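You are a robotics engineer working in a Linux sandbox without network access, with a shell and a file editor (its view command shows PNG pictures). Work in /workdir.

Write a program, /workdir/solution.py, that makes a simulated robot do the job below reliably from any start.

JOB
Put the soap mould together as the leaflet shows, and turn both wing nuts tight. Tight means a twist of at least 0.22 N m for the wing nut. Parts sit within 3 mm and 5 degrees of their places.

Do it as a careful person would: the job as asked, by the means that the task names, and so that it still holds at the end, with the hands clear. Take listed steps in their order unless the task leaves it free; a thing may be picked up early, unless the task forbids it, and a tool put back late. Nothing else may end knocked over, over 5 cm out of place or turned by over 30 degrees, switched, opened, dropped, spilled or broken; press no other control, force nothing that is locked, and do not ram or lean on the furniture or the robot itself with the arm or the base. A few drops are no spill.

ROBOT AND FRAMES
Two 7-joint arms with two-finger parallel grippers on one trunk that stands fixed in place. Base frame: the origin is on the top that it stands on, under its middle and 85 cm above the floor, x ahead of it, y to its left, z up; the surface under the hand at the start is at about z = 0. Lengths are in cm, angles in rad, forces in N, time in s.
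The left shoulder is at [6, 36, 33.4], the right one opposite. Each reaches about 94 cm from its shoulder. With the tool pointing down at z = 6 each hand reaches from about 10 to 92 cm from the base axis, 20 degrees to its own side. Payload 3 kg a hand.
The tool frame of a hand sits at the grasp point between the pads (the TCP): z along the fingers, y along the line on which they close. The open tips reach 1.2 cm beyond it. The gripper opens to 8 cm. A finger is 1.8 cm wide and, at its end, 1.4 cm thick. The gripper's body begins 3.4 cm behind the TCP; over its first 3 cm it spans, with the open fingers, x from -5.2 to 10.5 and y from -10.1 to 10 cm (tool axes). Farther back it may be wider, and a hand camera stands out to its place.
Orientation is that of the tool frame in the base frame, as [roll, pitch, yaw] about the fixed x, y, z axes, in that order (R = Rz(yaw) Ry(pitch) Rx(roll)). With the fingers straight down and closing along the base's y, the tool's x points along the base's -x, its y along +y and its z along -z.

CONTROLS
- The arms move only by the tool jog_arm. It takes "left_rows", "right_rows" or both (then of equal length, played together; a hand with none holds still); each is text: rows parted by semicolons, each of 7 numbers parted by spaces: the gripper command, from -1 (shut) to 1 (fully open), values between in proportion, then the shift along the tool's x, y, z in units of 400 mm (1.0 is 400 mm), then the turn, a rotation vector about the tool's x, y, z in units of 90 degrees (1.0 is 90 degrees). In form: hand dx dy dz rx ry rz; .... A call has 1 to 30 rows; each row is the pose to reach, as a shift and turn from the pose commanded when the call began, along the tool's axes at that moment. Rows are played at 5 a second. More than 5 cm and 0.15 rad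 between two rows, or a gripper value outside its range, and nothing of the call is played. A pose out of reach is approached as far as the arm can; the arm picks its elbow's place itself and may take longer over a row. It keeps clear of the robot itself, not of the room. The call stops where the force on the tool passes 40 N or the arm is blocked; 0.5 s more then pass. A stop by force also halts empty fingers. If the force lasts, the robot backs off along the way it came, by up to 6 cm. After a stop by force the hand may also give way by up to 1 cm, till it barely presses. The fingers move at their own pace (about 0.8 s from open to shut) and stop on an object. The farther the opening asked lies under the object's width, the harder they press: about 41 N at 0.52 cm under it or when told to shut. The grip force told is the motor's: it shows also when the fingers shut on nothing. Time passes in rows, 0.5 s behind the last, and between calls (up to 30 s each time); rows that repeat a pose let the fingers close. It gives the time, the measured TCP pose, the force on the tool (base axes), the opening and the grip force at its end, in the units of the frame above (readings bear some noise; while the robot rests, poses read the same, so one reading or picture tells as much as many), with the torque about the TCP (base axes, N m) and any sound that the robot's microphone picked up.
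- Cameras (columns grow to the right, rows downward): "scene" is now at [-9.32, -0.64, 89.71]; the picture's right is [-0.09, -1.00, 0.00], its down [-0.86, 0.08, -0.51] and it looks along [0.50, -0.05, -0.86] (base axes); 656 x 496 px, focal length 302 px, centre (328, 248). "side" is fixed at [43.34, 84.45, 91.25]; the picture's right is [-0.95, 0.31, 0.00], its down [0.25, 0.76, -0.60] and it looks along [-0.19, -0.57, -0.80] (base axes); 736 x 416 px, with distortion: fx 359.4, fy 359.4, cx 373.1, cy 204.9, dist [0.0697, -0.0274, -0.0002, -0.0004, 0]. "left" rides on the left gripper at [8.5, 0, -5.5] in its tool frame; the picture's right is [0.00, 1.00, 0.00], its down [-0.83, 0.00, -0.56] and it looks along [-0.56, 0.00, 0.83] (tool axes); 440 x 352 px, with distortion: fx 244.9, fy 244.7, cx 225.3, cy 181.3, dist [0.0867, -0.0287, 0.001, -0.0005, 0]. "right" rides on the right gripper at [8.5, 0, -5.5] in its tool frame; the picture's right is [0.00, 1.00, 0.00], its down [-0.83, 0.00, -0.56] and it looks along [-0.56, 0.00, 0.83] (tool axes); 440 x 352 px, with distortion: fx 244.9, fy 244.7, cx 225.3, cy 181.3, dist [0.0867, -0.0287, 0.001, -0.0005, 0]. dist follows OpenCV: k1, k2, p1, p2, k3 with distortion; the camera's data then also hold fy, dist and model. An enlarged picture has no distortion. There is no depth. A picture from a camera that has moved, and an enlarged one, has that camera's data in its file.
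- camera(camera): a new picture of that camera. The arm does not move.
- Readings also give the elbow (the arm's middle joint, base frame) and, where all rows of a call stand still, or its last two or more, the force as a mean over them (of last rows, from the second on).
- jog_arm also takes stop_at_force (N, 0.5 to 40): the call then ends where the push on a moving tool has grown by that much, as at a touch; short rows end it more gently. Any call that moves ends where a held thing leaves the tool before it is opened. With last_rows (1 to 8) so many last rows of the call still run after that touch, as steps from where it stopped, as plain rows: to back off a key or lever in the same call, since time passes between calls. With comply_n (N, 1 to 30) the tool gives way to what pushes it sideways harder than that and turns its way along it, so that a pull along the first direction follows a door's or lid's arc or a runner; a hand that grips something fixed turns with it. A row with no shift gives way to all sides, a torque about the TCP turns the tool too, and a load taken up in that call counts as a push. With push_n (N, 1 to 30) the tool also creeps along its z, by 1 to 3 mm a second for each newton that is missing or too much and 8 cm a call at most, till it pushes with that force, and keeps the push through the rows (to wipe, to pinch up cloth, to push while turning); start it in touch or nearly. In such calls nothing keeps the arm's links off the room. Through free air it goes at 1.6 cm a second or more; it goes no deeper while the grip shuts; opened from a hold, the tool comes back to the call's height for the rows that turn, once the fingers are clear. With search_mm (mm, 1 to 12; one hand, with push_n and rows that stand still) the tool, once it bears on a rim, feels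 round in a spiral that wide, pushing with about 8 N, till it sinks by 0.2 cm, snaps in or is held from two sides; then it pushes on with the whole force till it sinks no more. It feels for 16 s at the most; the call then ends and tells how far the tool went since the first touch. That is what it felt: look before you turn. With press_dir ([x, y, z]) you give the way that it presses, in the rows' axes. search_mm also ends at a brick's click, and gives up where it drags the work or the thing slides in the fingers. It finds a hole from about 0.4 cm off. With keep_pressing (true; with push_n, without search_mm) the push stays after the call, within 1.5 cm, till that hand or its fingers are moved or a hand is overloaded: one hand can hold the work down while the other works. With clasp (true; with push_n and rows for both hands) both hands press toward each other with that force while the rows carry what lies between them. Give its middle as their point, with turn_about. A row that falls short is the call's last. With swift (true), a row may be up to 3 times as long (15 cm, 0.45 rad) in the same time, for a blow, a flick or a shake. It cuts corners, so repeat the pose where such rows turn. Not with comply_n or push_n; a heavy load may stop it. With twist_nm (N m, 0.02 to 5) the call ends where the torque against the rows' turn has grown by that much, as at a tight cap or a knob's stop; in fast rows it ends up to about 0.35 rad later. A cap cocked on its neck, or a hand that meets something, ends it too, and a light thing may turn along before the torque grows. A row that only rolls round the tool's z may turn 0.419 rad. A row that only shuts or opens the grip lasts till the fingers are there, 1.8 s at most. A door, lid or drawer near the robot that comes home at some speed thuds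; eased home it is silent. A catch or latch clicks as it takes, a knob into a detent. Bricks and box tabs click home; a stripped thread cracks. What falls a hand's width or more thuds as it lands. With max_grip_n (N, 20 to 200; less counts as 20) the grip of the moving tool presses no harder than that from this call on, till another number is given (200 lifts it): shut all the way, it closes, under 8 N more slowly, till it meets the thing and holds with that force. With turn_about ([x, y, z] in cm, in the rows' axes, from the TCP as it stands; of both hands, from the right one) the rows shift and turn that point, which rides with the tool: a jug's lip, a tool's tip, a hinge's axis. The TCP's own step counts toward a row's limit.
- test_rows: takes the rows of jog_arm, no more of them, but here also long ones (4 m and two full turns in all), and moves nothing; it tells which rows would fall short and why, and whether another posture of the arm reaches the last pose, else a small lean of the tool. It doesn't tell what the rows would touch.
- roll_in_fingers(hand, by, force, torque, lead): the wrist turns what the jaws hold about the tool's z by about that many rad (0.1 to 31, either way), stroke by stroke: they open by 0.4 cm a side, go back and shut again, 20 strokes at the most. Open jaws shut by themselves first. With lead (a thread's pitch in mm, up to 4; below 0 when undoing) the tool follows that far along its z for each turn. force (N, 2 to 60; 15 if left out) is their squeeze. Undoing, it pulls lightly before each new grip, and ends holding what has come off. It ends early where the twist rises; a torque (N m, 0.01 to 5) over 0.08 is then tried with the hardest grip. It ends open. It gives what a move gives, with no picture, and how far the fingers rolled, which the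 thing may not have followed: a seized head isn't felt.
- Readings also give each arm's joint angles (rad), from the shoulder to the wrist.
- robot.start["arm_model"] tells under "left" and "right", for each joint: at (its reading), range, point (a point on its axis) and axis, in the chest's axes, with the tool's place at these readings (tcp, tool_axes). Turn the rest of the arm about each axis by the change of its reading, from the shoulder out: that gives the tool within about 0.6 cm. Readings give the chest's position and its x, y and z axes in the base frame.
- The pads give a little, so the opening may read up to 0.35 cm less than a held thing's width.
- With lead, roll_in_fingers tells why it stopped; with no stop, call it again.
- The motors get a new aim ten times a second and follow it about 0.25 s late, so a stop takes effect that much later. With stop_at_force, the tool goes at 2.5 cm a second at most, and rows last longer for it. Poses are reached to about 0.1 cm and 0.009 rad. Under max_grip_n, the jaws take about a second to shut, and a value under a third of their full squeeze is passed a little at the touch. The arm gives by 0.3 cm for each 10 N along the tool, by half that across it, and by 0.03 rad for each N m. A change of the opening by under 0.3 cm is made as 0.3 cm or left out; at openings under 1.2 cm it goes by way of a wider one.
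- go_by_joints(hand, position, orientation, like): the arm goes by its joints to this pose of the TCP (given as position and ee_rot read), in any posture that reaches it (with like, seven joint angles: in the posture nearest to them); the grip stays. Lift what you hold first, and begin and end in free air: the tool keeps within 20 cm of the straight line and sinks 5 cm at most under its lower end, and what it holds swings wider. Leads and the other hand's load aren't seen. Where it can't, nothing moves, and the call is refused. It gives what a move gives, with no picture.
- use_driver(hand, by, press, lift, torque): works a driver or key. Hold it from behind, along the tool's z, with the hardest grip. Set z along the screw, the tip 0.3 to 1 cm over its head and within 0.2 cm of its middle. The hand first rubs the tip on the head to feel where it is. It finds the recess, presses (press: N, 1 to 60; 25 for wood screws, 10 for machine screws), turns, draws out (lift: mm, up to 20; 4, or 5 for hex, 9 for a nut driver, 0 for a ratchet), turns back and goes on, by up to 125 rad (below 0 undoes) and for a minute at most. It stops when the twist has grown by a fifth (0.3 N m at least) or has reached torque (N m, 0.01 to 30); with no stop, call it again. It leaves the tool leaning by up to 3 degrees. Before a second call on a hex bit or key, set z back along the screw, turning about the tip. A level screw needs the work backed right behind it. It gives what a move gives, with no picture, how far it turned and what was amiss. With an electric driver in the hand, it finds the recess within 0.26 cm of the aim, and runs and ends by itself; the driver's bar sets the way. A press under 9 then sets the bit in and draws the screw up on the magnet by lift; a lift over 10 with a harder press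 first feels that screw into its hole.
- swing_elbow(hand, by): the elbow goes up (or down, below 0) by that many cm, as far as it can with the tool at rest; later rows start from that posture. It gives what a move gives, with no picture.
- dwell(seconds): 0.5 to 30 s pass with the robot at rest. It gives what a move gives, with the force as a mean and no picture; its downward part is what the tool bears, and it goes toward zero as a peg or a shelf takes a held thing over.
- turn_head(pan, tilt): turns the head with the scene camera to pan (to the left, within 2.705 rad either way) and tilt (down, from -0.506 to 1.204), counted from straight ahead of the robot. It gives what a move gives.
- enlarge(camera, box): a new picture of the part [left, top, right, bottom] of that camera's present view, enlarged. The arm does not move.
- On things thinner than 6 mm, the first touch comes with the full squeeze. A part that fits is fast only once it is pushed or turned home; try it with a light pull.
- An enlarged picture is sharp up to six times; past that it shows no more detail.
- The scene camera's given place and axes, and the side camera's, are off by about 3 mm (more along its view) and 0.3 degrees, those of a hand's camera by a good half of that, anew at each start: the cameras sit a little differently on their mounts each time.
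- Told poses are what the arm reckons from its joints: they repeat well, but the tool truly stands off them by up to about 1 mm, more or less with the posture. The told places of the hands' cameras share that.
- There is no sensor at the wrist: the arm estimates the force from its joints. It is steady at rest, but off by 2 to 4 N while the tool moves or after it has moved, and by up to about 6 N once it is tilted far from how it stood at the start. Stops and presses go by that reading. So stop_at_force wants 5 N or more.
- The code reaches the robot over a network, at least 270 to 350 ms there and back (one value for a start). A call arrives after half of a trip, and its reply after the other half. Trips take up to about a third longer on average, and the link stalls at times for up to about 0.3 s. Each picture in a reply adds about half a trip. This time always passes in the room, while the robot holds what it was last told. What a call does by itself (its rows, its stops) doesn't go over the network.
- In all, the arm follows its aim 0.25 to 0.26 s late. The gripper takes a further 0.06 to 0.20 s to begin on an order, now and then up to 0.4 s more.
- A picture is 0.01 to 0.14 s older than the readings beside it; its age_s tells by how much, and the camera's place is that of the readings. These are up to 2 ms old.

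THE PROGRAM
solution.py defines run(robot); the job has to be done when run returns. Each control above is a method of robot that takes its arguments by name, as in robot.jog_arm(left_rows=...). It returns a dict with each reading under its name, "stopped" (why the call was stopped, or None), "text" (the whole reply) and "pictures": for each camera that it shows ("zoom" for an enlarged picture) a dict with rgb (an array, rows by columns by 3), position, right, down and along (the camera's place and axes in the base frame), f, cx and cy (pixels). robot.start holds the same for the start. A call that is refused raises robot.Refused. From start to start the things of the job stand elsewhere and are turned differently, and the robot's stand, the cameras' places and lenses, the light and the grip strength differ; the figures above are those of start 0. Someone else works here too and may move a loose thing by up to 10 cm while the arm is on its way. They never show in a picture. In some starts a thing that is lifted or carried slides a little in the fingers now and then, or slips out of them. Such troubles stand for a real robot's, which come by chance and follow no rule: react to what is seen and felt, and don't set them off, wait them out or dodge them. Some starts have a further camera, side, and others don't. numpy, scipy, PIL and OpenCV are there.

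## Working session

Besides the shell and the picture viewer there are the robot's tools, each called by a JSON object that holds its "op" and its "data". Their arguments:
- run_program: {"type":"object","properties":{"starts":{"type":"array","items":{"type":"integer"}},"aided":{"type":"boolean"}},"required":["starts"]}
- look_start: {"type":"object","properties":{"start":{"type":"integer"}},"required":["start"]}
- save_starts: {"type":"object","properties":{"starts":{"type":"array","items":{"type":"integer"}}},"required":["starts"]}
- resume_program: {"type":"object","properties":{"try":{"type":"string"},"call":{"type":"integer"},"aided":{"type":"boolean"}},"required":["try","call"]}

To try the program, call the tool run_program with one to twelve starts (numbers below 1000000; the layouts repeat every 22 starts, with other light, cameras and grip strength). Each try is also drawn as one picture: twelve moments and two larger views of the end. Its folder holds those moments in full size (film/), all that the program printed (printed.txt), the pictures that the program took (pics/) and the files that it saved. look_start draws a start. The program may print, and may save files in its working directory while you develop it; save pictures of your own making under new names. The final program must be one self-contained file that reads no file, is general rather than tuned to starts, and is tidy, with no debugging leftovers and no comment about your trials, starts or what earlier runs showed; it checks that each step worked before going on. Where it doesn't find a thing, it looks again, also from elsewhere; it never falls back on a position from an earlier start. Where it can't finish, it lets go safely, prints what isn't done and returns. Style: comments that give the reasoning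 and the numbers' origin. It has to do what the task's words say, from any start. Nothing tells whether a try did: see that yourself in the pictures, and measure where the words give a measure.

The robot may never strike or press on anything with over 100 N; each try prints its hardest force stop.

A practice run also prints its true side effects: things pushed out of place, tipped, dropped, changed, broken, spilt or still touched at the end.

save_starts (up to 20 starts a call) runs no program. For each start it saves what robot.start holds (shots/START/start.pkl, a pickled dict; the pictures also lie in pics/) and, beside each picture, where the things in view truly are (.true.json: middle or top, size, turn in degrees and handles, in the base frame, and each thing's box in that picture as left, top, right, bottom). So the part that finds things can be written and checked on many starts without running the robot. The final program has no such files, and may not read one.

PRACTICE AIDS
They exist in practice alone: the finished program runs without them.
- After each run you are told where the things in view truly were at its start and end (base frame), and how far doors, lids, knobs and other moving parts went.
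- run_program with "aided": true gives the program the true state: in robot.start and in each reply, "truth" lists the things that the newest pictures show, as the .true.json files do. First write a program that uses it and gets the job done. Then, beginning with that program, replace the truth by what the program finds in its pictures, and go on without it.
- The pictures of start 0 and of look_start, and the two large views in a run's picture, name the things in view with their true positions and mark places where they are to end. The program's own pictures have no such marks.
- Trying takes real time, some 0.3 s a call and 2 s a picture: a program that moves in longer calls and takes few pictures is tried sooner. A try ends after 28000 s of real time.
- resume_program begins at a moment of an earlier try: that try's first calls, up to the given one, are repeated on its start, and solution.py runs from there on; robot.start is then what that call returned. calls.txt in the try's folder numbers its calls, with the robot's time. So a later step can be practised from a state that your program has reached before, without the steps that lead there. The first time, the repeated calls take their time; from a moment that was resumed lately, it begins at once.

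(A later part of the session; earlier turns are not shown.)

{"op": "run_program", "data": {"starts": [44,45,47,49,50,51,53,55,60,61,64,82]}}

```text
start 44: the program ran to its end; ended at 1141 s after 588 calls; force stops 0; side effects: none; picture: runs/034_start44/film.png
truly, at the start (base frame, cm): mould side middle [28.3, 28.8, 3.7], turned 0.0 degrees; mould side middle [28.3, 21.0, 3.7], turned 0.0 degrees; long divider middle [28.3, 24.9, 3.7], turned 0.0 degrees; mould end middle [30.3, -13.7, 3.4], turned 0.0 degrees; mould end middle [30.3, -17.0, 3.4], turned 0.0 degrees; cross divider middle [30.3, -19.9, 3.4], turned 0.0 degrees; cross divider middle [30.3, -22.6, 3.4], turned 0.0 degrees; cross divider middle [30.3, -25.3, 3.4], turned 0.0 degrees; clamp block middle [18.1, 13.2, 3.6], turned -90.0 degrees; clamp block middle [18.1, 5.2, 3.6], turned -90.0 degrees; wing nut middle [15.4, -6.0, 1.7], turned 129.0 degrees; wing nut middle [17.0, -14.3, 1.7], turned -103.0 degrees; stain spray trigger middle [45.3, 20.3, 18.3], turned to -0.0 degrees (shut 0.0, open 18.0); sprayer pump handle middle [58.0, 7.0, 24.1], slid to 0.0 (shut 0.0, open 9.0); stain spray middle [48.5, 20.8, 11.8], turned -170.0 degrees; sprayer trigger button middle [58.0, 1.2, 21.0], slid to -0.0 (shut 0.0, open 0.4)
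truly, at the end (base frame, cm): mould side middle [25.8, 3.3, 4.6], turned 90.0 degrees; mould side middle [37.4, 3.2, 4.6], turned -90.0 degrees; long divider middle [31.6, 3.3, 4.6], turned -90.0 degrees; mould end middle [31.6, 12.1, 4.9], turned 179.0 degrees; mould end middle [31.5, -5.6, 4.9], turned -1.0 degrees; cross divider middle [31.6, 3.3, 4.9], turned -1.0 degrees; cross divider middle [31.6, 7.5, 4.9], turned 179.0 degrees; cross divider middle [31.5, -1.0, 4.9], turned 179.0 degrees; clamp block middle [31.7, 14.0, 5.4], turned 90.0 degrees; clamp block middle [31.6, -7.5, 5.4], turned -90.0 degrees; wing nut middle [31.6, -8.1, 9.1], turned -88.0 degrees; wing nut middle [31.8, 14.7, 9.1], turned -172.0 degrees; detergent pump middle [59.0, 78.0, 22.9], slid to -0.0 (shut 0.0, open 1.3); softener pump middle [59.0, 64.0, 22.9], slid to -0.0 (shut 0.0, open 1.3); water pitcher middle [23.6, 79.0, 8.5], turned -125.0 degrees; hand-crank washer lid middle [47.8, 105.0, 24.0], turned to -0.0 degrees (shut 0.0, open 100.0)
truly, parts that move: stain spray trigger turns from 0 (shut) to 18 (open) degrees: -0 at the start, -0 to -0 on the way, -0 at the end; sprayer pump handle slides from 0 (shut) to 90 (open) mm: 0 at the start, 0 to 0 on the way, 0 at the end; sprayer trigger button slides from 0 (shut) to 4 (open) mm: -0 at the start, -0 to -0 on the way, -0 at the end; soap flaker crank turns from 0 (shut) to 360 (open) degrees: 0 at the start, 0 to 0 on the way, 0 at the end; grater drum turns from 0 (shut) to 360 (open) degrees: 0 at the start, 0 to 0 on the way, 0 at the end; softener pump slides from 0 (shut) to 13 (open) mm: -0 at the start, -0 to -0 on the way, -0 at the end; detergent pump slides from 0 (shut) to 13 (open) mm: -0 at the start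, -0 to -0 on the way, -0 at the end; hand-crank washer lid turns from 0 (shut) to 100 (open) degrees: -0 at the start, -0 to -0 on the way, -0 at the end
The mould is together and both wing nuts are tight.
calls 588 t 1140.9 cpu 111

start 45: the program ran to its end; ended at 1009 s after 536 calls; force stops 1, the hardest at 40 N; side effects: none; picture: runs/034_start45/film.png
truly, at the start (base frame, cm): mould side middle [33.3, 23.8, 3.7], turned 0.0 degrees; mould side middle [33.3, 16.0, 3.7], turned 0.0 degrees; long divider middle [33.3, 19.9, 3.7], turned 0.0 degrees; mould end middle [25.0, -30.9, 3.1], turned -88.0 degrees; mould end middle [35.3, -22.0, 3.4], turned 0.0 degrees; cross divider middle [35.3, -24.9, 3.4], turned 0.0 degrees; cross divider middle [35.3, -27.6, 3.4], turned 0.0 degrees; cross divider middle [35.3, -30.3, 3.4], turned 0.0 degrees; clamp block middle [23.1, 8.2, 3.6], turned -90.0 degrees; clamp block middle [23.6, -9.2, 3.6], turned -35.0 degrees; wing nut middle [42.8, -17.9, 1.7], turned -23.0 degrees; wing nut middle [24.8, -16.6, 1.7], turned 2.0 degrees; sprayer pump handle middle [63.0, 2.0, 24.1], slid to 0.0 (shut 0.0, open 9.0); sprayer trigger button middle [63.0, -3.8, 21.0], slid to -0.0 (shut 0.0, open 0.4); pressure sprayer middle [63.0, 1.3, 10.5], turned 90.0 degrees; stain spray trigger middle [50.3, 15.3, 18.3], turned to -0.0 degrees (shut 0.0, open 18.0)
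truly, at the end (base frame, cm): mould side middle [30.9, -1.8, 4.6], turned 90.0 degrees; mould side middle [42.5, -1.9, 4.6], turned -90.0 degrees; long divider middle [36.7, -1.9, 4.6], turned -90.0 degrees; mould end middle [36.7, -10.7, 4.9], turned 0.0 degrees; mould end middle [36.8, 6.9, 4.9], turned 180.0 degrees; cross divider middle [36.8, -1.9, 4.9], turned 0.0 degrees; cross divider middle [36.8, 2.3, 4.9], turned 0.0 degrees; cross divider middle [36.6, -6.1, 4.9], turned 180.0 degrees; clamp block middle [36.7, -12.6, 5.4], turned -91.0 degrees; clamp block middle [36.8, 8.9, 5.4], turned 90.0 degrees; wing nut middle [36.6, -13.2, 9.1], turned -137.0 degrees; wing nut middle [36.8, 9.6, 9.1], turned -103.0 degrees; water pitcher middle [28.6, 74.0, 8.5], turned -125.0 degrees; hand-crank washer lid middle [52.8, 100.0, 24.0], turned to -0.0 degrees (shut 0.0, open 100.0); detergent pump middle [64.0, 73.0, 22.9], slid to -0.0 (shut 0.0, open 1.3); softener pump middle [64.0, 59.0, 22.9], slid to -0.0 (shut 0.0, open 1.3)
truly, parts that move: sprayer pump handle slides from 0 (shut) to 90 (open) mm: 0 at the start, 0 to 0 on the way, 0 at the end; sprayer trigger button slides from 0 (shut) to 4 (open) mm: -0 at the start, -0 to -0 on the way, -0 at the end; stain spray trigger turns from 0 (shut) to 18 (open) degrees: -0 at the start, -0 to -0 on the way, -0 at the end; grater drum turns from 0 (shut) to 360 (open) degrees: 0 at the start, 0 to 0 on the way, 0 at the end; soap flaker crank turns from 0 (shut) to 360 (open) degrees: 0 at the start, 0 to 0 on the way, 0 at the end; flake drawer slides from 0 (shut) to 80 (open) mm: 0 at the start, 0 to 0 on the way, 0 at the end; softener pump slides from 0 (shut) to 13 (open) mm: -0 at the start, -0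 to -0 on the way, -0 at the end; hand-crank washer lid turns from 0 (shut) to 100 (open) degrees: -0 at the start, -0 to -0 on the way, -0 at the end
The mould is together and both wing nuts are tight.
calls 535 t 1009.1 cpu 95

start 47: the program did not end by itself; ended at 828 s after 441 calls; force stops 0; side effects: none; picture: runs/034_start47/film.png
truly, at the start (base frame, cm): mould side middle [33.3, 28.8, 3.7], turned 0.0 degrees; mould side middle [33.3, 21.0, 3.7], turned 0.0 degrees; long divider middle [33.3, 24.9, 3.7], turned 0.0 degrees; mould end middle [35.3, -13.7, 3.4], turned 0.0 degrees; mould end middle [35.3, -17.0, 3.4], turned 0.0 degrees; cross divider middle [35.3, -19.9, 3.4], turned 0.0 degrees; cross divider middle [35.3, -22.6, 3.4], turned 0.0 degrees; cross divider middle [35.3, -25.3, 3.4], turned 0.0 degrees; clamp block middle [16.0, -10.0, 2.5], turned 177.0 degrees; clamp block middle [24.6, -4.7, 3.6], turned -75.0 degrees; wing nut middle [22.6, -25.7, 1.7], turned -26.0 degrees; wing nut middle [21.5, -14.7, 1.7], turned 23.0 degrees; shutter crank middle [70.1, -23.0, 38.4], turned to 0.0 degrees (shut 0.0, open 360.0); stain spray trigger middle [50.3, 20.3, 18.3], turned to -0.0 degrees (shut 0.0, open 18.0); sprayer pump handle middle [63.0, 7.0, 24.1], slid to 0.0 (shut 0.0, open 9.0); stain spray middle [53.5, 20.8, 11.8], turned -170.0 degrees
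truly, at the end (base frame, cm): mould side middle [30.8, 3.2, 4.6], turned 90.0 degrees; mould side middle [42.4, 3.1, 4.6], turned -90.0 degrees; long divider middle [36.6, 3.1, 4.6], turned -90.0 degrees; mould end middle [36.6, 12.0, 4.9], turned 0.0 degrees; mould end middle [36.5, -5.7, 4.9], turned -1.0 degrees; cross divider middle [36.6, 3.1, 4.9], turned -1.0 degrees; cross divider middle [36.6, 7.3, 4.9], turned 0.0 degrees; cross divider middle [36.5, -1.1, 4.9], turned 179.0 degrees; clamp block middle [36.5, -7.5, 5.4], turned -90.0 degrees; clamp block middle [36.6, 14.0, 5.4], turned 89.0 degrees; wing nut middle [26.3, -23.6, 2.0], turned 44.0 degrees; soap flaker crank middle [29.3, -38.0, 9.8], turned to 0.0 degrees (shut 0.0, open 360.0); grater drum middle [38.0, -38.0, 13.5], turned to 0.0 degrees (shut 0.0, open 360.0); rechargeable battery middle [49.8, -17.0, 2.5], turned -90.0 degrees; flake drawer middle [37.1, -38.0, 2.7], slid to 0.0 (shut 0.0, open 8.0); rechargeable battery middle [51.0, -14.0, 2.5], turned -90.0 degrees
truly, parts that move: shutter crank turns from 0 (shut) to 360 (open) degrees: 0 at the start, 0 to 0 on the way, 0 at the end; stain spray trigger turns from 0 (shut) to 18 (open) degrees: -0 at the start, -0 to -0 on the way, -0 at the end; sprayer pump handle slides from 0 (shut) to 90 (open) mm: 0 at the start, 0 to 0 on the way, 0 at the end; sprayer trigger button slides from 0 (shut) to 4 (open) mm: -0 at the start, -0 to -0 on the way, -0 at the end; soap flaker crank turns from 0 (shut) to 360 (open) degrees: 0 at the start, 0 to 0 on the way, 0 at the end; grater drum turns from 0 (shut) to 360 (open) degrees: 0 at the start, 0 to 0 on the way, 0 at the end; flake drawer slides from 0 (shut) to 80 (open) mm: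 0 at the start, 0 to 0 on the way, 0 at the end; softener pump slides from 0 (shut) to 13 (open) mm: -0 at the start, -0 to -0 on the way, -0 at the end

start 49: the program ran to its end; ended at 1067 s after 534 calls; force stops 0; side effects: none; picture: runs/034_start49/film.png
truly, at the start (base frame, cm): mould side middle [33.3, 23.8, 3.7], turned 0.0 degrees; mould side middle [33.3, 16.0, 3.7], turned 0.0 degrees; long divider middle [33.3, 19.9, 3.7], turned 0.0 degrees; mould end middle [35.3, -18.7, 3.4], turned 0.0 degrees; mould end middle [35.3, -22.0, 3.4], turned 0.0 degrees; cross divider middle [35.3, -24.9, 3.4], turned 0.0 degrees; cross divider middle [35.3, -27.6, 3.4], turned 0.0 degrees; cross divider middle [35.3, -30.3, 3.4], turned 0.0 degrees; clamp block middle [23.1, 8.2, 3.6], turned -90.0 degrees; clamp block middle [23.1, 0.2, 3.6], turned -90.0 degrees; wing nut middle [19.0, -25.4, 0.8], turned 171.0 degrees; wing nut middle [23.9, -10.0, 1.7], turned -8.0 degrees; stain spray trigger middle [50.3, 15.3, 18.3], turned to -0.0 degrees (shut 0.0, open 18.0); sprayer pump handle middle [63.0, 2.0, 24.1], slid to 0.0 (shut 0.0, open 9.0); shutter crank middle [70.1, -28.0, 38.4], turned to 0.0 degrees (shut 0.0, open 360.0); stain spray middle [53.5, 15.8, 11.8], turned -170.0 degrees
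truly, at the end (base frame, cm): mould side middle [30.8, -1.8, 4.6], turned 90.0 degrees; mould side middle [42.4, -1.9, 4.6], turned -90.0 degrees; long divider middle [36.6, -1.8, 4.6], turned -90.0 degrees; mould end middle [36.7, 7.0, 4.9], turned 180.0 degrees; mould end middle [36.5, -10.6, 4.9], turned 0.0 degrees; cross divider middle [36.6, -1.9, 4.9], turned 0.0 degrees; cross divider middle [36.6, 2.4, 4.9], turned 0.0 degrees; cross divider middle [36.5, -6.1, 4.9], turned 180.0 degrees; clamp block middle [36.7, 8.9, 5.4], turned 90.0 degrees; clamp block middle [36.7, -12.5, 5.4], turned -91.0 degrees; wing nut middle [36.6, -13.2, 9.1], turned -56.0 degrees; wing nut middle [36.7, 9.6, 9.1], turned -108.0 degrees; water pitcher middle [28.6, 74.0, 8.5], turned -125.0 degrees; hand-crank washer lid middle [52.8, 100.0, 24.0], turned to -0.0 degrees (shut 0.0, open 100.0); detergent pump middle [64.0, 73.0, 22.9], slid to -0.0 (shut 0.0, open 1.3); softener pump middle [64.0, 59.0, 22.9], slid to -0.0 (shut 0.0, open 1.3)
truly, parts that move: stain spray trigger turns from 0 (shut) to 18 (open) degrees: -0 at the start, -0 to -0 on the way, -0 at the end; sprayer pump handle slides from 0 (shut) to 90 (open) mm: 0 at the start, 0 to 0 on the way, 0 at the end; shutter crank turns from 0 (shut) to 360 (open) degrees: 0 at the start, 0 to 0 on the way, 0 at the end; grater drum turns from 0 (shut) to 360 (open) degrees: 0 at the start, 0 to 0 on the way, 0 at the end; sprayer trigger button slides from 0 (shut) to 4 (open) mm: -0 at the start, -0 to -0 on the way, -0 at the end; soap flaker crank turns from 0 (shut) to 360 (open) degrees: 0 at the start, 0 to 0 on the way, 0 at the end; softener pump slides from 0 (shut) to 13 (open) mm: -0 at the start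, -0 to -0 on the way, -0 at the end; hand-crank washer lid turns from 0 (shut) to 100 (open) degrees: -0 at the start, -0 to -0 on the way, -0 at the end
Not done: a wing nut does not show in its seat. Steps left: none known.
calls 533 t 1066.4 cpu 93

start 50: the program ran to its end; ended at 1187 s after 610 calls; force stops 0; side effects: none; picture: runs/034_start50/film.png
truly, at the start (base frame, cm): mould side middle [33.3, 33.8, 3.7], turned 0.0 degrees; mould side middle [33.3, 26.0, 3.7], turned 0.0 degrees; long divider middle [33.3, 29.9, 3.7], turned 0.0 degrees; mould end middle [35.3, -8.7, 3.4], turned 0.0 degrees; mould end middle [35.3, -12.0, 3.4], turned 0.0 degrees; cross divider middle [35.3, -14.9, 3.4], turned 0.0 degrees; cross divider middle [35.3, -17.6, 3.4], turned 0.0 degrees; cross divider middle [35.3, -20.3, 3.4], turned 0.0 degrees; clamp block middle [23.1, 18.1, 3.6], turned -90.0 degrees; clamp block middle [16.1, -14.3, 1.3], turned 53.0 degrees; wing nut middle [18.9, -10.4, 0.8], turned 20.0 degrees; wing nut middle [24.9, 0.6, 1.7], turned -167.0 degrees; sprayer pump handle middle [63.0, 12.0, 24.1], slid to 0.0 (shut 0.0, open 9.0); stain spray trigger middle [50.3, 25.3, 18.3], turned to -0.0 degrees (shut 0.0, open 18.0); sprayer trigger button middle [63.0, 6.2, 21.0], slid to -0.0 (shut 0.0, open 0.4); grater drum middle [38.0, -33.0, 13.5], turned to 0.0 degrees (shut 0.0, open 360.0)
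truly, at the end (base frame, cm): mould side middle [31.0, 8.2, 4.6], turned 90.0 degrees; mould side middle [42.6, 8.2, 4.6], turned -90.0 degrees; long divider middle [36.7, 8.2, 4.6], turned -90.0 degrees; mould end middle [36.8, 17.1, 4.9], turned 0.0 degrees; mould end middle [36.7, -0.6, 4.9], turned 0.0 degrees; cross divider middle [36.8, 8.2, 4.9], turned 180.0 degrees; cross divider middle [36.8, 12.4, 4.9], turned -180.0 degrees; cross divider middle [36.8, 4.0, 4.9], turned 180.0 degrees; clamp block middle [36.8, 18.9, 5.4], turned 90.0 degrees; clamp block middle [36.7, -2.5, 5.4], turned -91.0 degrees; wing nut middle [36.7, -3.2, 9.1], turned 99.0 degrees; wing nut middle [36.8, 19.6, 9.1], turned -169.0 degrees; water pitcher middle [28.6, 84.0, 8.5], turned -125.0 degrees; softener pump middle [64.0, 69.0, 22.9], slid to -0.0 (shut 0.0, open 1.3); detergent pump middle [64.1, 83.0, 22.9], slid to -0.0 (shut 0.0, open 1.3); soap mould leaflet middle [47.4, 57.8, 13.3], turned -90.0 degrees
truly, parts that move: sprayer pump handle slides from 0 (shut) to 90 (open) mm: 0 at the start, 0 to 0 on the way, 0 at the end; stain spray trigger turns from 0 (shut) to 18 (open) degrees: -0 at the start, -0 to -0 on the way, -0 at the end; sprayer trigger button slides from 0 (shut) to 4 (open) mm: -0 at the start, -0 to -0 on the way, -0 at the end; grater drum turns from 0 (shut) to 360 (open) degrees: 0 at the start, 0 to 0 on the way, 0 at the end; soap flaker crank turns from 0 (shut) to 360 (open) degrees: 0 at the start, 0 to 0 on the way, 0 at the end; flake drawer slides from 0 (shut) to 80 (open) mm: 0 at the start, 0 to 0 on the way, 0 at the end; softener pump slides from 0 (shut) to 13 (open) mm: -0 at the start, -0 to -0 on the way, -0 at the end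; detergent pump slides from 0 (shut) to 13 (open) mm: -0 at the start, -0 to -0 on the way, -0 at the end
The mould is together and both wing nuts are tight.
calls 610 t 1187.3 cpu 122

start 51: the program ran to its end; ended at 1013 s after 546 calls; force stops 0; side effects: none; picture: runs/034_start51/film.png
truly, at the start (base frame, cm): mould side middle [33.3, 23.8, 3.7], turned 0.0 degrees; mould side middle [33.3, 16.0, 3.7], turned 0.0 degrees; long divider middle [33.3, 19.9, 3.7], turned 0.0 degrees; mould end middle [35.3, -18.7, 3.4], turned 0.0 degrees; mould end middle [24.5, -29.7, 3.1], turned 94.0 degrees; cross divider middle [35.3, -24.9, 3.4], turned 0.0 degrees; cross divider middle [35.3, -27.6, 3.4], turned 0.0 degrees; cross divider middle [35.3, -30.3, 3.4], turned 0.0 degrees; clamp block middle [23.1, 8.2, 3.6], turned -90.0 degrees; clamp block middle [16.5, -24.8, 1.3], turned 100.0 degrees; wing nut middle [23.1, -8.0, 2.0], turned -90.0 degrees; wing nut middle [24.2, -17.2, 1.7], turned -136.0 degrees; stain spray trigger middle [50.3, 15.3, 18.3], turned to -0.0 degrees (shut 0.0, open 18.0); sprayer pump handle middle [63.0, 2.0, 24.1], slid to 0.0 (shut 0.0, open 9.0); stain spray middle [53.5, 15.8, 11.8], turned -170.0 degrees; sprayer trigger button middle [63.0, -3.8, 21.0], slid to -0.0 (shut 0.0, open 0.4)
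truly, at the end (base frame, cm): mould side middle [30.8, -1.8, 4.6], turned 90.0 degrees; mould side middle [42.4, -1.9, 4.6], turned -90.0 degrees; long divider middle [36.6, -1.8, 4.6], turned -90.0 degrees; mould end middle [36.7, 7.0, 4.9], turned 180.0 degrees; mould end middle [36.6, -10.6, 4.9], turned 180.0 degrees; cross divider middle [36.6, -1.8, 4.9], turned 0.0 degrees; cross divider middle [36.7, 2.4, 4.9], turned 0.0 degrees; cross divider middle [36.5, -6.0, 4.9], turned 180.0 degrees; clamp block middle [36.7, 9.0, 5.4], turned 90.0 degrees; clamp block middle [36.7, -12.6, 5.4], turned -90.0 degrees; wing nut middle [36.7, 9.6, 9.1], turned -71.0 degrees; wing nut middle [36.6, -13.2, 9.1], turned -21.0 degrees; water pitcher middle [28.6, 74.0, 8.5], turned -125.0 degrees; hand-crank washer lid middle [52.8, 100.0, 24.0], turned to -0.0 degrees (shut 0.0, open 100.0); detergent pump middle [64.0, 73.0, 22.9], slid to -0.0 (shut 0.0, open 1.3); softener pump middle [64.0, 59.0, 22.9], slid to -0.0 (shut 0.0, open 1.3)
truly, parts that move: stain spray trigger turns from 0 (shut) to 18 (open) degrees: -0 at the start, -0 to -0 on the way, -0 at the end; sprayer pump handle slides from 0 (shut) to 90 (open) mm: 0 at the start, 0 to 0 on the way, 0 at the end; sprayer trigger button slides from 0 (shut) to 4 (open) mm: -0 at the start, -0 to -0 on the way, -0 at the end; shutter crank turns from 0 (shut) to 360 (open) degrees: 0 at the start, 0 to 0 on the way, 0 at the end; soap flaker crank turns from 0 (shut) to 360 (open) degrees: 0 at the start, 0 to 0 on the way, 0 at the end; flake drawer slides from 0 (shut) to 80 (open) mm: 0 at the start, 0 to 0 on the way, 0 at the end; softener pump slides from 0 (shut) to 13 (open) mm: -0 at the start, -0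 to -0 on the way, -0 at the end; hand-crank washer lid turns from 0 (shut) to 100 (open) degrees: -0 at the start, -0 to -0 on the way, -0 at the end
The mould is together and both wing nuts are tight.
calls 546 t 1013.0 cpu 81

start 53: the program ran to its end; ended at 1087 s after 561 calls; force stops 0; side effects: none; picture: runs/034_start53/film.png
truly, at the start (base frame, cm): mould side middle [33.3, 23.8, 3.7], turned 0.0 degrees; mould side middle [33.3, 16.0, 3.7], turned 0.0 degrees; long divider middle [33.3, 19.9, 3.7], turned 0.0 degrees; mould end middle [29.6, -18.6, 3.3], turned 179.0 degrees; mould end middle [35.3, -22.0, 3.4], turned 0.0 degrees; cross divider middle [35.3, -24.9, 3.4], turned 0.0 degrees; cross divider middle [35.3, -27.6, 3.4], turned 0.0 degrees; cross divider middle [35.3, -30.3, 3.4], turned 0.0 degrees; clamp block middle [23.1, 8.1, 3.6], turned -90.0 degrees; clamp block middle [23.1, 0.1, 3.6], turned -90.0 degrees; wing nut middle [19.3, -14.3, 1.0], turned 84.0 degrees; wing nut middle [21.5, -29.5, 1.7], turned -59.0 degrees; stain spray trigger middle [50.3, 15.3, 18.3], turned to -0.0 degrees (shut 0.0, open 18.0); stain spray middle [53.5, 15.8, 11.8], turned -170.0 degrees; sprayer pump handle middle [63.0, 2.0, 24.1], slid to 0.0 (shut 0.0, open 9.0); rechargeable battery middle [49.8, -22.0, 2.5], turned -90.0 degrees
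truly, at the end (base frame, cm): mould side middle [31.0, -1.8, 4.6], turned 90.0 degrees; mould side middle [42.6, -1.8, 4.6], turned -90.0 degrees; long divider middle [36.8, -1.8, 4.6], turned -90.0 degrees; mould end middle [36.9, 7.0, 4.9], turned 0.0 degrees; mould end middle [36.9, -10.7, 4.9], turned 0.0 degrees; cross divider middle [36.9, -1.8, 4.9], turned 0.0 degrees; cross divider middle [36.9, 2.4, 4.9], turned 0.0 degrees; cross divider middle [36.9, -6.1, 4.9], turned 180.0 degrees; clamp block middle [36.8, 9.0, 5.4], turned 90.0 degrees; clamp block middle [36.8, -12.5, 5.4], turned -90.0 degrees; wing nut middle [36.8, 9.6, 9.1], turned 112.0 degrees; wing nut middle [36.8, -13.2, 9.1], turned -77.0 degrees; water pitcher middle [28.6, 74.0, 8.5], turned -125.0 degrees; hand-crank washer lid middle [52.8, 100.0, 24.0], turned to -0.0 degrees (shut 0.0, open 100.0); detergent pump middle [64.0, 73.0, 22.9], slid to -0.0 (shut 0.0, open 1.3); softener pump middle [64.0, 59.0, 22.9], slid to -0.0 (shut 0.0, open 1.3)
truly, parts that move: stain spray trigger turns from 0 (shut) to 18 (open) degrees: -0 at the start, -0 to -0 on the way, -0 at the end; sprayer pump handle slides from 0 (shut) to 90 (open) mm: 0 at the start, 0 to 0 on the way, 0 at the end; grater drum turns from 0 (shut) to 360 (open) degrees: 0 at the start, 0 to 0 on the way, 0 at the end; shutter crank turns from 0 (shut) to 360 (open) degrees: 0 at the start, 0 to 0 on the way, 0 at the end; sprayer trigger button slides from 0 (shut) to 4 (open) mm: -0 at the start, -0 to -0 on the way, -0 at the end; soap flaker crank turns from 0 (shut) to 360 (open) degrees: 0 at the start, 0 to 0 on the way, 0 at the end; flake drawer slides from 0 (shut) to 80 (open) mm: 0 at the start, 0 to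 0 on the way, 0 at the end; softener pump slides from 0 (shut) to 13 (open) mm: -0 at the start, -0 to -0 on the way, -0 at the end
The mould is together and both wing nuts are tight.
calls 559 t 1086.4 cpu 112

start 55: the program ran to its end; ended at 968 s after 506 calls; force stops 0; side effects: none; picture: runs/034_start55/film.png
truly, at the start (base frame, cm): mould side middle [33.3, 28.8, 3.7], turned 0.0 degrees; mould side middle [33.3, 21.0, 3.7], turned 0.0 degrees; long divider middle [33.3, 24.9, 3.7], turned 0.0 degrees; mould end middle [35.3, -13.7, 3.4], turned 0.0 degrees; mould end middle [35.3, -17.0, 3.4], turned 0.0 degrees; cross divider middle [35.3, -19.9, 3.4], turned 0.0 degrees; cross divider middle [35.3, -22.6, 3.4], turned 0.0 degrees; cross divider middle [35.3, -25.3, 3.4], turned 0.0 degrees; clamp block middle [23.1, 13.2, 3.6], turned -90.0 degrees; clamp block middle [23.1, 5.2, 3.6], turned -90.0 degrees; wing nut middle [23.5, -11.1, 1.7], turned -111.0 degrees; wing nut middle [21.9, -17.2, 1.7], turned 77.0 degrees; sprayer pump handle middle [63.0, 7.0, 24.1], slid to 0.0 (shut 0.0, open 9.0); stain spray trigger middle [50.3, 20.3, 18.3], turned to -0.0 degrees (shut 0.0, open 18.0); sprayer vent button middle [66.4, 7.0, 19.0], slid to -0.0 (shut 0.0, open 0.4); grater drum middle [38.0, -38.0, 13.5], turned to 0.0 degrees (shut 0.0, open 360.0)
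truly, at the end (base frame, cm): mould side middle [30.8, 3.3, 4.6], turned 90.0 degrees; mould side middle [42.4, 3.1, 4.6], turned -90.0 degrees; long divider middle [36.6, 3.2, 4.6], turned -90.0 degrees; mould end middle [36.7, 12.0, 4.9], turned 0.0 degrees; mould end middle [36.6, -5.6, 4.9], turned 0.0 degrees; cross divider middle [36.7, 3.2, 4.9], turned -1.0 degrees; cross divider middle [36.7, 7.4, 4.9], turned -1.0 degrees; cross divider middle [36.5, -1.0, 4.9], turned 179.0 degrees; clamp block middle [36.7, 13.9, 5.4], turned 89.0 degrees; clamp block middle [36.6, -7.6, 5.4], turned -90.0 degrees; wing nut middle [36.6, -8.2, 9.1], turned -137.0 degrees; wing nut middle [36.8, 14.6, 9.1], turned -79.0 degrees; water pitcher middle [28.6, 79.0, 8.5], turned -125.0 degrees; detergent pump middle [64.0, 78.0, 22.9], slid to -0.0 (shut 0.0, open 1.3); softener pump middle [64.0, 64.0, 22.9], slid to -0.0 (shut 0.0, open 1.3); hand-crank washer lid middle [52.8, 105.0, 24.0], turned to -0.0 degrees (shut 0.0, open 100.0)
truly, parts that move: sprayer pump handle slides from 0 (shut) to 90 (open) mm: 0 at the start, 0 to 0 on the way, 0 at the end; stain spray trigger turns from 0 (shut) to 18 (open) degrees: -0 at the start, -0 to -0 on the way, -0 at the end; sprayer vent button slides from 0 (shut) to 4 (open) mm: -0 at the start, -0 to -0 on the way, -0 at the end; grater drum turns from 0 (shut) to 360 (open) degrees: 0 at the start, 0 to 0 on the way, 0 at the end; sprayer trigger button slides from 0 (shut) to 4 (open) mm: -0 at the start, -0 to -0 on the way, -0 at the end; soap flaker crank turns from 0 (shut) to 360 (open) degrees: 0 at the start, 0 to 0 on the way, 0 at the end; flake drawer slides from 0 (shut) to 80 (open) mm: 0 at the start,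 0 to 0 on the way, 0 at the end; softener pump slides from 0 (shut) to 13 (open) mm: -0 at the start, -0 to -0 on the way, -0 at the end
The mould is together and both wing nuts are tight.
calls 506 t 967.4 cpu 88

start 60: the program ran to its end; ended at 1231 s after 627 calls; force stops 0; side effects: none; picture: runs/034_start60/film.png
truly, at the start (base frame, cm): mould side middle [28.3, 28.8, 3.7], turned 0.0 degrees; mould side middle [28.3, 21.0, 3.7], turned 0.0 degrees; long divider middle [28.3, 24.9, 3.7], turned 0.0 degrees; mould end middle [30.3, -13.7, 3.4], turned 0.0 degrees; mould end middle [30.3, -17.0, 3.4], turned 0.0 degrees; cross divider middle [30.3, -19.9, 3.4], turned 0.0 degrees; cross divider middle [30.3, -22.6, 3.4], turned 0.0 degrees; cross divider middle [30.3, -25.3, 3.4], turned 0.0 degrees; clamp block middle [18.1, 13.2, 3.6], turned -90.0 degrees; clamp block middle [18.1, 5.2, 3.6], turned -90.0 degrees; wing nut middle [14.5, -7.6, 1.0], turned 82.0 degrees; wing nut middle [18.9, -27.0, 1.7], turned -15.0 degrees; shutter crank middle [65.1, -23.0, 38.4], turned to 0.0 degrees (shut 0.0, open 360.0); stain spray trigger middle [45.3, 20.3, 18.3], turned to -0.0 degrees (shut 0.0, open 18.0); stain spray middle [48.5, 20.8, 11.8], turned -170.0 degrees; battery charger plug middle [70.7, -19.0, 14.0], turned -90.0 degrees
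truly, at the end (base frame, cm): mould side middle [25.8, 3.1, 4.6], turned 90.0 degrees; mould side middle [37.4, 3.1, 4.6], turned -90.0 degrees; long divider middle [31.6, 3.1, 4.6], turned -90.0 degrees; mould end middle [31.5, 11.9, 4.9], turned 180.0 degrees; mould end middle [31.5, -5.8, 4.9], turned 0.0 degrees; cross divider middle [31.5, 3.1, 4.9], turned 0.0 degrees; cross divider middle [31.5, 7.3, 4.9], turned -180.0 degrees; cross divider middle [31.5, -1.2, 4.9], turned 180.0 degrees; clamp block middle [31.6, 13.9, 5.4], turned 90.0 degrees; clamp block middle [31.6, -7.6, 5.4], turned -90.0 degrees; wing nut middle [31.6, -8.3, 9.1], turned 105.0 degrees; wing nut middle [31.6, 14.5, 9.1], turned 60.0 degrees; detergent pump middle [59.0, 78.0, 22.9], slid to -0.0 (shut 0.0, open 1.3); softener pump middle [59.0, 64.0, 22.9], slid to -0.0 (shut 0.0, open 1.3); water pitcher middle [23.6, 79.0, 8.5], turned -125.0 degrees; hand-crank washer lid middle [47.8, 105.0, 24.0], turned to -0.0 degrees (shut 0.0, open 100.0)
truly, parts that move: shutter crank turns from 0 (shut) to 360 (open) degrees: 0 at the start, 0 to 0 on the way, 0 at the end; stain spray trigger turns from 0 (shut) to 18 (open) degrees: -0 at the start, -0 to -0 on the way, -0 at the end; sprayer pump handle slides from 0 (shut) to 90 (open) mm: 0 at the start, 0 to 0 on the way, 0 at the end; grater drum turns from 0 (shut) to 360 (open) degrees: 0 at the start, 0 to 0 on the way, 0 at the end; sprayer trigger button slides from 0 (shut) to 4 (open) mm: -0 at the start, -0 to -0 on the way, -0 at the end; soap flaker crank turns from 0 (shut) to 360 (open) degrees: 0 at the start, 0 to 0 on the way, 0 at the end; flake drawer slides from 0 (shut) to 80 (open) mm: 0 at the start, 0 to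 0 on the way, 0 at the end; softener pump slides from 0 (shut) to 13 (open) mm: -0 at the start, -0 to -0 on the way, -0 at the end
Not done: a wing nut does not show in its seat. Steps left: none known.
calls 625 t 1230.8 cpu 151

start 61: the program ran to its end; ended at 1435 s after 702 calls; force stops 1, the hardest at 40 N; side effects: none; picture: runs/034_start61/film.png
truly, at the start (base frame, cm): mould side middle [33.3, 23.8, 3.7], turned 0.0 degrees; mould side middle [33.3, 16.0, 3.7], turned 0.0 degrees; long divider middle [33.3, 19.9, 3.7], turned 0.0 degrees; mould end middle [35.3, -18.7, 3.4], turned 0.0 degrees; mould end middle [35.3, -22.0, 3.4], turned 0.0 degrees; cross divider middle [35.3, -24.9, 3.4], turned 0.0 degrees; cross divider middle [35.3, -27.6, 3.4], turned 0.0 degrees; cross divider middle [35.3, -30.3, 3.4], turned 0.0 degrees; clamp block middle [23.1, 8.2, 3.6], turned -90.0 degrees; clamp block middle [23.1, 0.2, 3.6], turned -90.0 degrees; wing nut middle [19.1, -7.7, 0.8], turned 5.0 degrees; wing nut middle [19.2, -21.5, 1.0], turned -93.0 degrees; stain spray trigger middle [50.3, 15.3, 18.3], turned to -0.0 degrees (shut 0.0, open 18.0); sprayer pump handle middle [63.0, 2.0, 24.1], slid to 0.0 (shut 0.0, open 9.0); stain spray middle [53.5, 15.8, 11.8], turned -170.0 degrees; shutter crank middle [70.1, -28.0, 38.4], turned to 0.0 degrees (shut 0.0, open 360.0)
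truly, at the end (base frame, cm): mould side middle [30.9, -1.8, 4.6], turned 89.0 degrees; mould side middle [42.5, -1.9, 4.6], turned -91.0 degrees; long divider middle [36.7, -1.9, 4.6], turned -91.0 degrees; mould end middle [36.8, 7.0, 4.9], turned 179.0 degrees; mould end middle [36.6, -10.7, 4.9], turned -1.0 degrees; cross divider middle [36.7, -1.9, 4.9], turned -1.0 degrees; cross divider middle [36.8, 2.4, 4.9], turned -1.0 degrees; cross divider middle [36.6, -6.1, 4.9], turned 179.0 degrees; clamp block middle [36.8, 8.9, 5.4], turned 89.0 degrees; clamp block middle [36.6, -12.6, 5.4], turned -91.0 degrees; wing nut middle [36.8, 9.6, 9.1], turned -67.0 degrees; wing nut middle [36.6, -13.2, 9.1], turned 140.0 degrees; water pitcher middle [28.6, 74.0, 8.5], turned -125.0 degrees; hand-crank washer lid middle [52.8, 100.0, 24.0], turned to -0.0 degrees (shut 0.0, open 100.0); detergent pump middle [64.0, 73.0, 22.9], slid to -0.0 (shut 0.0, open 1.3); softener pump middle [64.0, 59.0, 22.9], slid to -0.0 (shut 0.0, open 1.3)
truly, parts that move: stain spray trigger turns from 0 (shut) to 18 (open) degrees: -0 at the start, -0 to -0 on the way, -0 at the end; sprayer pump handle slides from 0 (shut) to 90 (open) mm: 0 at the start, 0 to 0 on the way, 0 at the end; shutter crank turns from 0 (shut) to 360 (open) degrees: 0 at the start, 0 to 0 on the way, 0 at the end; grater drum turns from 0 (shut) to 360 (open) degrees: 0 at the start, 0 to 0 on the way, 0 at the end; sprayer trigger button slides from 0 (shut) to 4 (open) mm: -0 at the start, -0 to -0 on the way, -0 at the end; soap flaker crank turns from 0 (shut) to 360 (open) degrees: 0 at the start, 0 to 0 on the way, 0 at the end; softener pump slides from 0 (shut) to 13 (open) mm: -0 at the start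, -0 to -0 on the way, -0 at the end; hand-crank washer lid turns from 0 (shut) to 100 (open) degrees: -0 at the start, -0 to -0 on the way, -0 at the end
The mould is together and both wing nuts are tight.
calls 699 t 1434.6 cpu 202

start 64: the program ran to its end; ended at 951 s after 516 calls; force stops 0; side effects: none; picture: runs/034_start64/film.png
truly, at the start (base frame, cm): mould side middle [28.3, 33.8, 3.7], turned 0.0 degrees; mould side middle [28.3, 26.0, 3.7], turned 0.0 degrees; long divider middle [28.3, 29.9, 3.7], turned 0.0 degrees; mould end middle [30.3, -8.7, 3.4], turned 0.0 degrees; mould end middle [19.5, -18.9, 3.1], turned -82.0 degrees; cross divider middle [30.3, -14.9, 3.4], turned 0.0 degrees; cross divider middle [30.3, -17.6, 3.4], turned 0.0 degrees; cross divider middle [30.3, -20.3, 3.4], turned 0.0 degrees; clamp block middle [18.1, 18.2, 3.6], turned -90.0 degrees; clamp block middle [18.1, 10.2, 3.6], turned -90.0 degrees; wing nut middle [14.0, -16.4, 1.0], turned -156.0 degrees; wing nut middle [18.1, -5.2, 2.0], turned -90.0 degrees; shutter crank middle [65.1, -18.0, 38.4], turned to 0.0 degrees (shut 0.0, open 360.0); stain spray trigger middle [45.3, 25.3, 18.3], turned to -0.0 degrees (shut 0.0, open 18.0); sprayer pump handle middle [58.0, 12.0, 24.1], slid to 0.0 (shut 0.0, open 9.0); sprayer vent button middle [61.4, 12.0, 19.0], slid to -0.0 (shut 0.0, open 0.4)
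truly, at the end (base frame, cm): mould side middle [26.0, 8.1, 4.6], turned 90.0 degrees; mould side middle [37.6, 8.1, 4.6], turned -90.0 degrees; long divider middle [31.8, 8.1, 4.6], turned -90.0 degrees; mould end middle [31.8, 17.0, 4.9], turned 0.0 degrees; mould end middle [31.8, -0.7, 4.9], turned -180.0 degrees; cross divider middle [31.8, 8.2, 4.9], turned 0.0 degrees; cross divider middle [31.8, 12.3, 4.9], turned -180.0 degrees; cross divider middle [31.9, 3.9, 4.9], turned 180.0 degrees; clamp block middle [31.8, 18.8, 5.4], turned 90.0 degrees; clamp block middle [31.8, -2.7, 5.4], turned -90.0 degrees; wing nut middle [31.8, -3.3, 9.1], turned -91.0 degrees; wing nut middle [31.8, 19.5, 9.1], turned -23.0 degrees; softener pump middle [59.0, 69.0, 22.9], slid to -0.0 (shut 0.0, open 1.3); detergent pump middle [59.0, 83.0, 22.9], slid to -0.0 (shut 0.0, open 1.3); water pitcher middle [23.6, 84.0, 8.5], turned -125.0 degrees; soap mould leaflet middle [42.4, 57.8, 13.3], turned -90.0 degrees
truly, parts that move: shutter crank turns from 0 (shut) to 360 (open) degrees: 0 at the start, 0 to 0 on the way, 0 at the end; stain spray trigger turns from 0 (shut) to 18 (open) degrees: -0 at the start, -0 to -0 on the way, -0 at the end; sprayer pump handle slides from 0 (shut) to 90 (open) mm: 0 at the start, 0 to 0 on the way, 0 at the end; sprayer vent button slides from 0 (shut) to 4 (open) mm: -0 at the start, -0 to -0 on the way, -0 at the end; sprayer trigger button slides from 0 (shut) to 4 (open) mm: -0 at the start, -0 to -0 on the way, -0 at the end; soap flaker crank turns from 0 (shut) to 360 (open) degrees: 0 at the start, 0 to 0 on the way, 0 at the end; grater drum turns from 0 (shut) to 360 (open) degrees: 0 at the start, 0 to 0 on the way, 0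 at the end; flake drawer slides from 0 (shut) to 80 (open) mm: 0 at the start, 0 to 0 on the way, 0 at the end
The mould is together and both wing nuts are tight.
calls 516 t 950.4 cpu 64

start 82: the program ran to its end; ended at 1098 s after 567 calls; force stops 0; side effects: none; picture: runs/034_start82/film.png
truly, at the start (base frame, cm): mould side middle [28.3, 28.8, 3.7], turned 0.0 degrees; mould side middle [28.3, 21.0, 3.7], turned 0.0 degrees; long divider middle [28.3, 24.9, 3.7], turned 0.0 degrees; mould end middle [30.3, -13.7, 3.4], turned 0.0 degrees; mould end middle [30.3, -17.0, 3.4], turned 0.0 degrees; cross divider middle [30.3, -19.9, 3.4], turned 0.0 degrees; cross divider middle [30.3, -22.6, 3.4], turned 0.0 degrees; cross divider middle [30.3, -25.3, 3.4], turned 0.0 degrees; clamp block middle [18.1, 13.1, 3.6], turned -90.0 degrees; clamp block middle [18.1, 5.1, 3.6], turned -90.0 degrees; wing nut middle [14.5, -7.6, 1.0], turned 82.0 degrees; wing nut middle [18.9, -27.0, 1.7], turned -15.0 degrees; stain spray trigger middle [45.3, 20.3, 18.3], turned to -0.0 degrees (shut 0.0, open 18.0); shutter crank middle [65.1, -23.0, 38.4], turned to 0.0 degrees (shut 0.0, open 360.0); sprayer pump handle middle [58.0, 7.0, 24.1], slid to 0.0 (shut 0.0, open 9.0); battery charger plug middle [70.7, -19.0, 14.0], turned -90.0 degrees
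truly, at the end (base frame, cm): mould side middle [25.9, 3.2, 4.6], turned 90.0 degrees; mould side middle [37.6, 3.1, 4.6], turned -90.0 degrees; long divider middle [31.7, 3.1, 4.6], turned -90.0 degrees; mould end middle [31.8, 12.0, 4.9], turned 180.0 degrees; mould end middle [31.7, -5.6, 4.9], turned 0.0 degrees; cross divider middle [31.7, 3.2, 4.9], turned 0.0 degrees; cross divider middle [31.8, 7.4, 4.9], turned 180.0 degrees; cross divider middle [31.8, -1.1, 4.9], turned 180.0 degrees; clamp block middle [31.8, 13.9, 5.4], turned 90.0 degrees; clamp block middle [31.7, -7.7, 5.4], turned -90.0 degrees; wing nut middle [31.6, -8.3, 9.1], turned -78.0 degrees; wing nut middle [31.8, 14.5, 9.1], turned -166.0 degrees; detergent pump middle [59.1, 78.0, 22.9], slid to -0.0 (shut 0.0, open 1.3); softener pump middle [59.0, 64.0, 22.9], slid to -0.0 (shut 0.0, open 1.3); water pitcher middle [23.6, 79.0, 8.5], turned -125.0 degrees; hand-crank washer lid middle [47.8, 105.0, 24.0], turned to -0.0 degrees (shut 0.0, open 100.0)
truly, parts that move: stain spray trigger turns from 0 (shut) to 18 (open) degrees: -0 at the start, -0 to -0 on the way, -0 at the end; shutter crank turns from 0 (shut) to 360 (open) degrees: 0 at the start, 0 to 0 on the way, 0 at the end; sprayer pump handle slides from 0 (shut) to 90 (open) mm: 0 at the start, 0 to 0 on the way, 0 at the end; grater drum turns from 0 (shut) to 360 (open) degrees: 0 at the start, 0 to 0 on the way, 0 at the end; sprayer trigger button slides from 0 (shut) to 4 (open) mm: -0 at the start, -0 to -0 on the way, -0 at the end; soap flaker crank turns from 0 (shut) to 360 (open) degrees: 0 at the start, 0 to 0 on the way, 0 at the end; flake drawer slides from 0 (shut) to 80 (open) mm: 0 at the start, 0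 to 0 on the way, 0 at the end; softener pump slides from 0 (shut) to 13 (open) mm: -0 at the start, -0 to -0 on the way, -0 at the end
The mould is together and both wing nuts are tight.
calls 565 t 1098.3 cpu 94
```

```bash
cd /workdir; ls runs/034_start47 runs/034_start47/pics | head -20; tail -5 runs/034_start47/calls.txt | cut -c1-250; cat runs/034_start47/printed.txt | tail; tail -12 runs/034_start47/log.txt | cut -c1-220; free -m; for s in 49 60; do grep INSPECT runs/034_start$s/log.txt | cut -c250-; done
```

```text
runs/034_start47:
calls.txt
film
film.png
pics
printed.txt
solution.py

runs/034_start47/pics:
000_left.json
000_left.png
000_right.json
000_right.png
000_scene.json
000_scene.png
000_side.json
000_side.png
006_zoom.json
006_zoom.png
007_zoom.json
437 818.5 s go_by_joints
438 822.0 s go_by_joints
439 822.3 s enlarge
440 827.1 s go_by_joints
441 827.5 s enlarge
               total        used        free      shared  buff/cache   available
Mem:            3984         319        3711          13         156        3665
Swap:              0           0           0
ross 0.82/0.06 clamp 0.59/0.12 clamp 0.62/0.09 clamp 0.30/0.06 clamp 0.75/0.07 wing  0.59/0.23 wing  0.74/0.25 wing  0.42/0.03 wing  0.39/0.15
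ross 0.80/0.03 clamp 0.61/0.06 clamp 0.33/0.04 clamp 0.53/0.05 clamp 0.33/0.14 wing  0.29/0.08 wing  0.66/0.18 wing  0.44/0.22 wing  0.30/0.11tail: cannot open 'runs/034_start47/log.txt' for reading: No such file or directory
```

```bash
cd /workdir && for s in 44 45 47 49 50 51 53 55 60 61 64 82; do echo "== $s"; W=190 P="SETBACK|drag [lr]|hand_over|passed its" dev/lg 034_start$s; done; sed -n 76,120p dev/trace.py
```

```text
== 44
== 45
 383 699.9 drag left nut c-6.9 at[-0.65 2.2 1.1 ] w0.00 tilt 0->0 from [ 6.65 -15.44 1.75] r[ 88.4 16.4 -23.9] to [ 6.64 -21.44 1.75] r[ 88.4 16.4 -23.9]
 390 722.4 . jog l [ 43.1 -21.67 3.73] F [ 0.5 0.1 -0.6] M [-0.24 0.24 0.14] w 0.03 {'push_n': 7, 'press_dir': [0.0, -0.0, 1.0]} stopped in row 12 (left hand): the force on the tool passed i
== 47
== 49
 401 776.5 drag left nut c-11.6 at[-0.67 2.2 1.02] w0.00 tilt 0->0 from [-18.02 -24.81 0.86] r[ 90.3 16.9 171.2] to [-21.02 -19.61 0.86] r[ 90.3 16.9 171.2]
== 50
== 51
 246 418.2 hand_over left clamp block c1.0 at[0. 0.56 0.89] w3.60 tilt -20->-51 from [-17.87 -21.98 1.3 ] r[ 89.6 -0.3 -80.3] to [-4.41 4.34 24.09] r[59.1 -8.5 19.2] => right clamp block c1.
== 53
 145 260.3 recover SETBACK the end is not in the fingers
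 318 604.3 recover SETBACK the left arm was stopped on its way: stopped (left hand): the held thing left the tool; the commanded pose is now the measured one
== 55
== 60
 412 767.1 drag left nut c-9.7 at[0.07 2.37 1.53] w0.00 tilt 30->30 from [-18.3 -10.69 0.81] r[80.1 -1.4 82.5] to [-21.3 -15.89 0.81] r[80.1 -1.4 82.5]
 430 812.2 drag left nut c-10.4 at[0.68 2.44 1.25] w0.00 tilt 45->45 from [-21.53 -15.59 0.82] r[ 89.9 -15.2 85.8] to [-21.52 -18.59 0.82] r[ 89.9 -15.2 85.8]
 433 830.3 recover SETBACK the nut is no longer where it was
 439 838.1 drag left nut c-10.4 at[0.78 2.45 1.11] w0.00 tilt 45->45 from [-21.54 -15.62 0.87] r[ 92.3 -15.1 85.5] to [-21.54 -18.62 0.87] r[ 92.3 -15.1 85.5]
 452 870.3 drag left nut c-6.8 at[0.78 2.46 1.07] w0.00 tilt 45->45 from [-21.55 -18.4 0.89] r[ 93.1 -15. 85.5] to [-20.05 -15.8 0.89] r[ 93.1 -15. 85.5]
== 61
 401 754.8 drag left nut c-0.1 at[ 0.03 1.29 -1.29] w0.00 tilt 0->0 from [-16.99 -19.78 1.95] r[150.9 -0.7 -93.5] to [-19.59 -18.29 1.95] r[150.9 -0.7 -93.5]
 413 784.8 drag left nut c0.1 at[ 0.05 0.02 -1.52] w0.00 tilt 0->0 from [-19.57 -18.3 2.14] r[179.6 -1.1 -93.5] to [-19.58 -15.3 2.14] r[179.6 -1.1 -93.5]
 426 817.5 drag left nut c0.5 at[-0.02 0.04 -1.52] w0.00 tilt 0->0 from [-19.54 -15.36 2.13] r[179. 0.4 87.6] to [-19.52 -21.36 2.13] r[179. 0.4 87.6]
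 451 879.4 drag left nut c-0.3 at[-0.03 0.07 -1.52] w0.00 tilt 0->0 from [-19.45 -20.88 2.13] r[178.4 0.6 87.5] to [-19.46 -17.88 2.13] r[178.4 0.6 87.5]
 464 911.6 drag left nut c0.1 at[ 0.04 0.26 -1.54] w0.00 tilt 0->0 from [-19.43 -17.92 2.14] r[174.2 -1. 88. ] to [-19.45 -14.92 2.14] r[174.2 -1. 88. ]
 477 943.9 drag left nut c0.6 at[ 0.04 0.3 -1.54] w0.00 tilt 0->0 from [-19.51 -14.95 2.14] r[173.3 -0.9 87.8] to [-22.1 -16.46 2.14] r[173.3 -0.9 87.8]
 489 974.2 drag left nut c1.2 at[-0.03 0. -1.55] w0.00 tilt -15->-15 from [-22.1 -16.4 2.14] r[-179.7 0.9 86.9] to [-22.09 -19.4 2.14] r[-179.7 0.9 86.9]
 496 997.9 . jog l [ 14.65 -18.15 3.56] F [ 0.4 -0.9 0.8] M [-0.14 0.02 -0.11] w 0.0 {'push_n': 7, 'press_dir': [0.25, 0.0, 0.97]} stopped in row 2 (left hand): the force on the tool passed 
 501 1005.7 drag left nut c1.2 at[-0.03 0. -1.55] w0.00 tilt -15->-15 from [-22.12 -16.58 2.14] r[-179.7 0.9 86.5] to [-22.11 -19.58 2.14] r[-179.7 0.9 86.5]
 548 1120.5 recover SETBACK the left arm was stopped on its way: stopped (left hand): the held thing left the tool; the commanded pose is now the measured one
 567 1154.2 drag left nut c-13.6 at[-0.04 2.21 -0.44] w0.00 tilt 0->0 from [-11.74 -20.98 2.28] r[123.6 0.8 115.7] to [-14.35 -19.49 2.28] r[123.6 0.8 115.7]
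== 64
== 82
 426 808.1 drag left nut c-9.7 at[0.04 2.37 1.54] w0.00 tilt 30->30 from [-18.16 -10.89 0.81] r[79.8 -0.7 82.7] to [-21.15 -16.09 0.81] r[79.8 -0.7 82.7]
_assembly = assembly
def assembly(seats):
    s = _assembly(seats); _SEATS[id(s)] = seats; return s
#HOOKS
_run = run
def run(robot):
    _TAPE.append(('start', {}, robot.start))
    init = Job.__init__; RESUME = min(RESUMES, key=lambda r: abs(r[2] - robot.start.get('t', 0))) if RESUMES and robot.start.get('t', 1) > 0.5 else None
    if RESUME:
        robot.start['pictures'] = {c: robot.camera(camera=c)['pictures'][c] for c in ('left', 'right')}
        RESUME = (RESUME[0] + 2,) + RESUME[1:]
    def _init(job, r):
        init(job, r); _JOB[0] = job
        if RESUME:
            _N[0] = RESUME[0]; _restore(job, _b64.b64decode(RESUME[1])); job.survey = lambda: None
    Job.__init__ = _init
    try: _run(_Rec(robot))
    except Exception: log(_tb.format_exc()); print(_tb.format_exc()[-600:])
    finally:
        open('log.txt', 'w').write('\n'.join(_LOG) + '\n')
        _pk.dump(dict(tape=_TAPE, states=_STATES, fits=_FITS, pics=_PICS, resume=RESUME), open('tape.pkl', 'wb'))
        print('calls', _N[0], 't', _T[0], 'cpu', round(_tm.process_time()))awk: fatal: cannot open file `/workdir/runs/034_start47/log.txt' for reading: No such file or directory
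```

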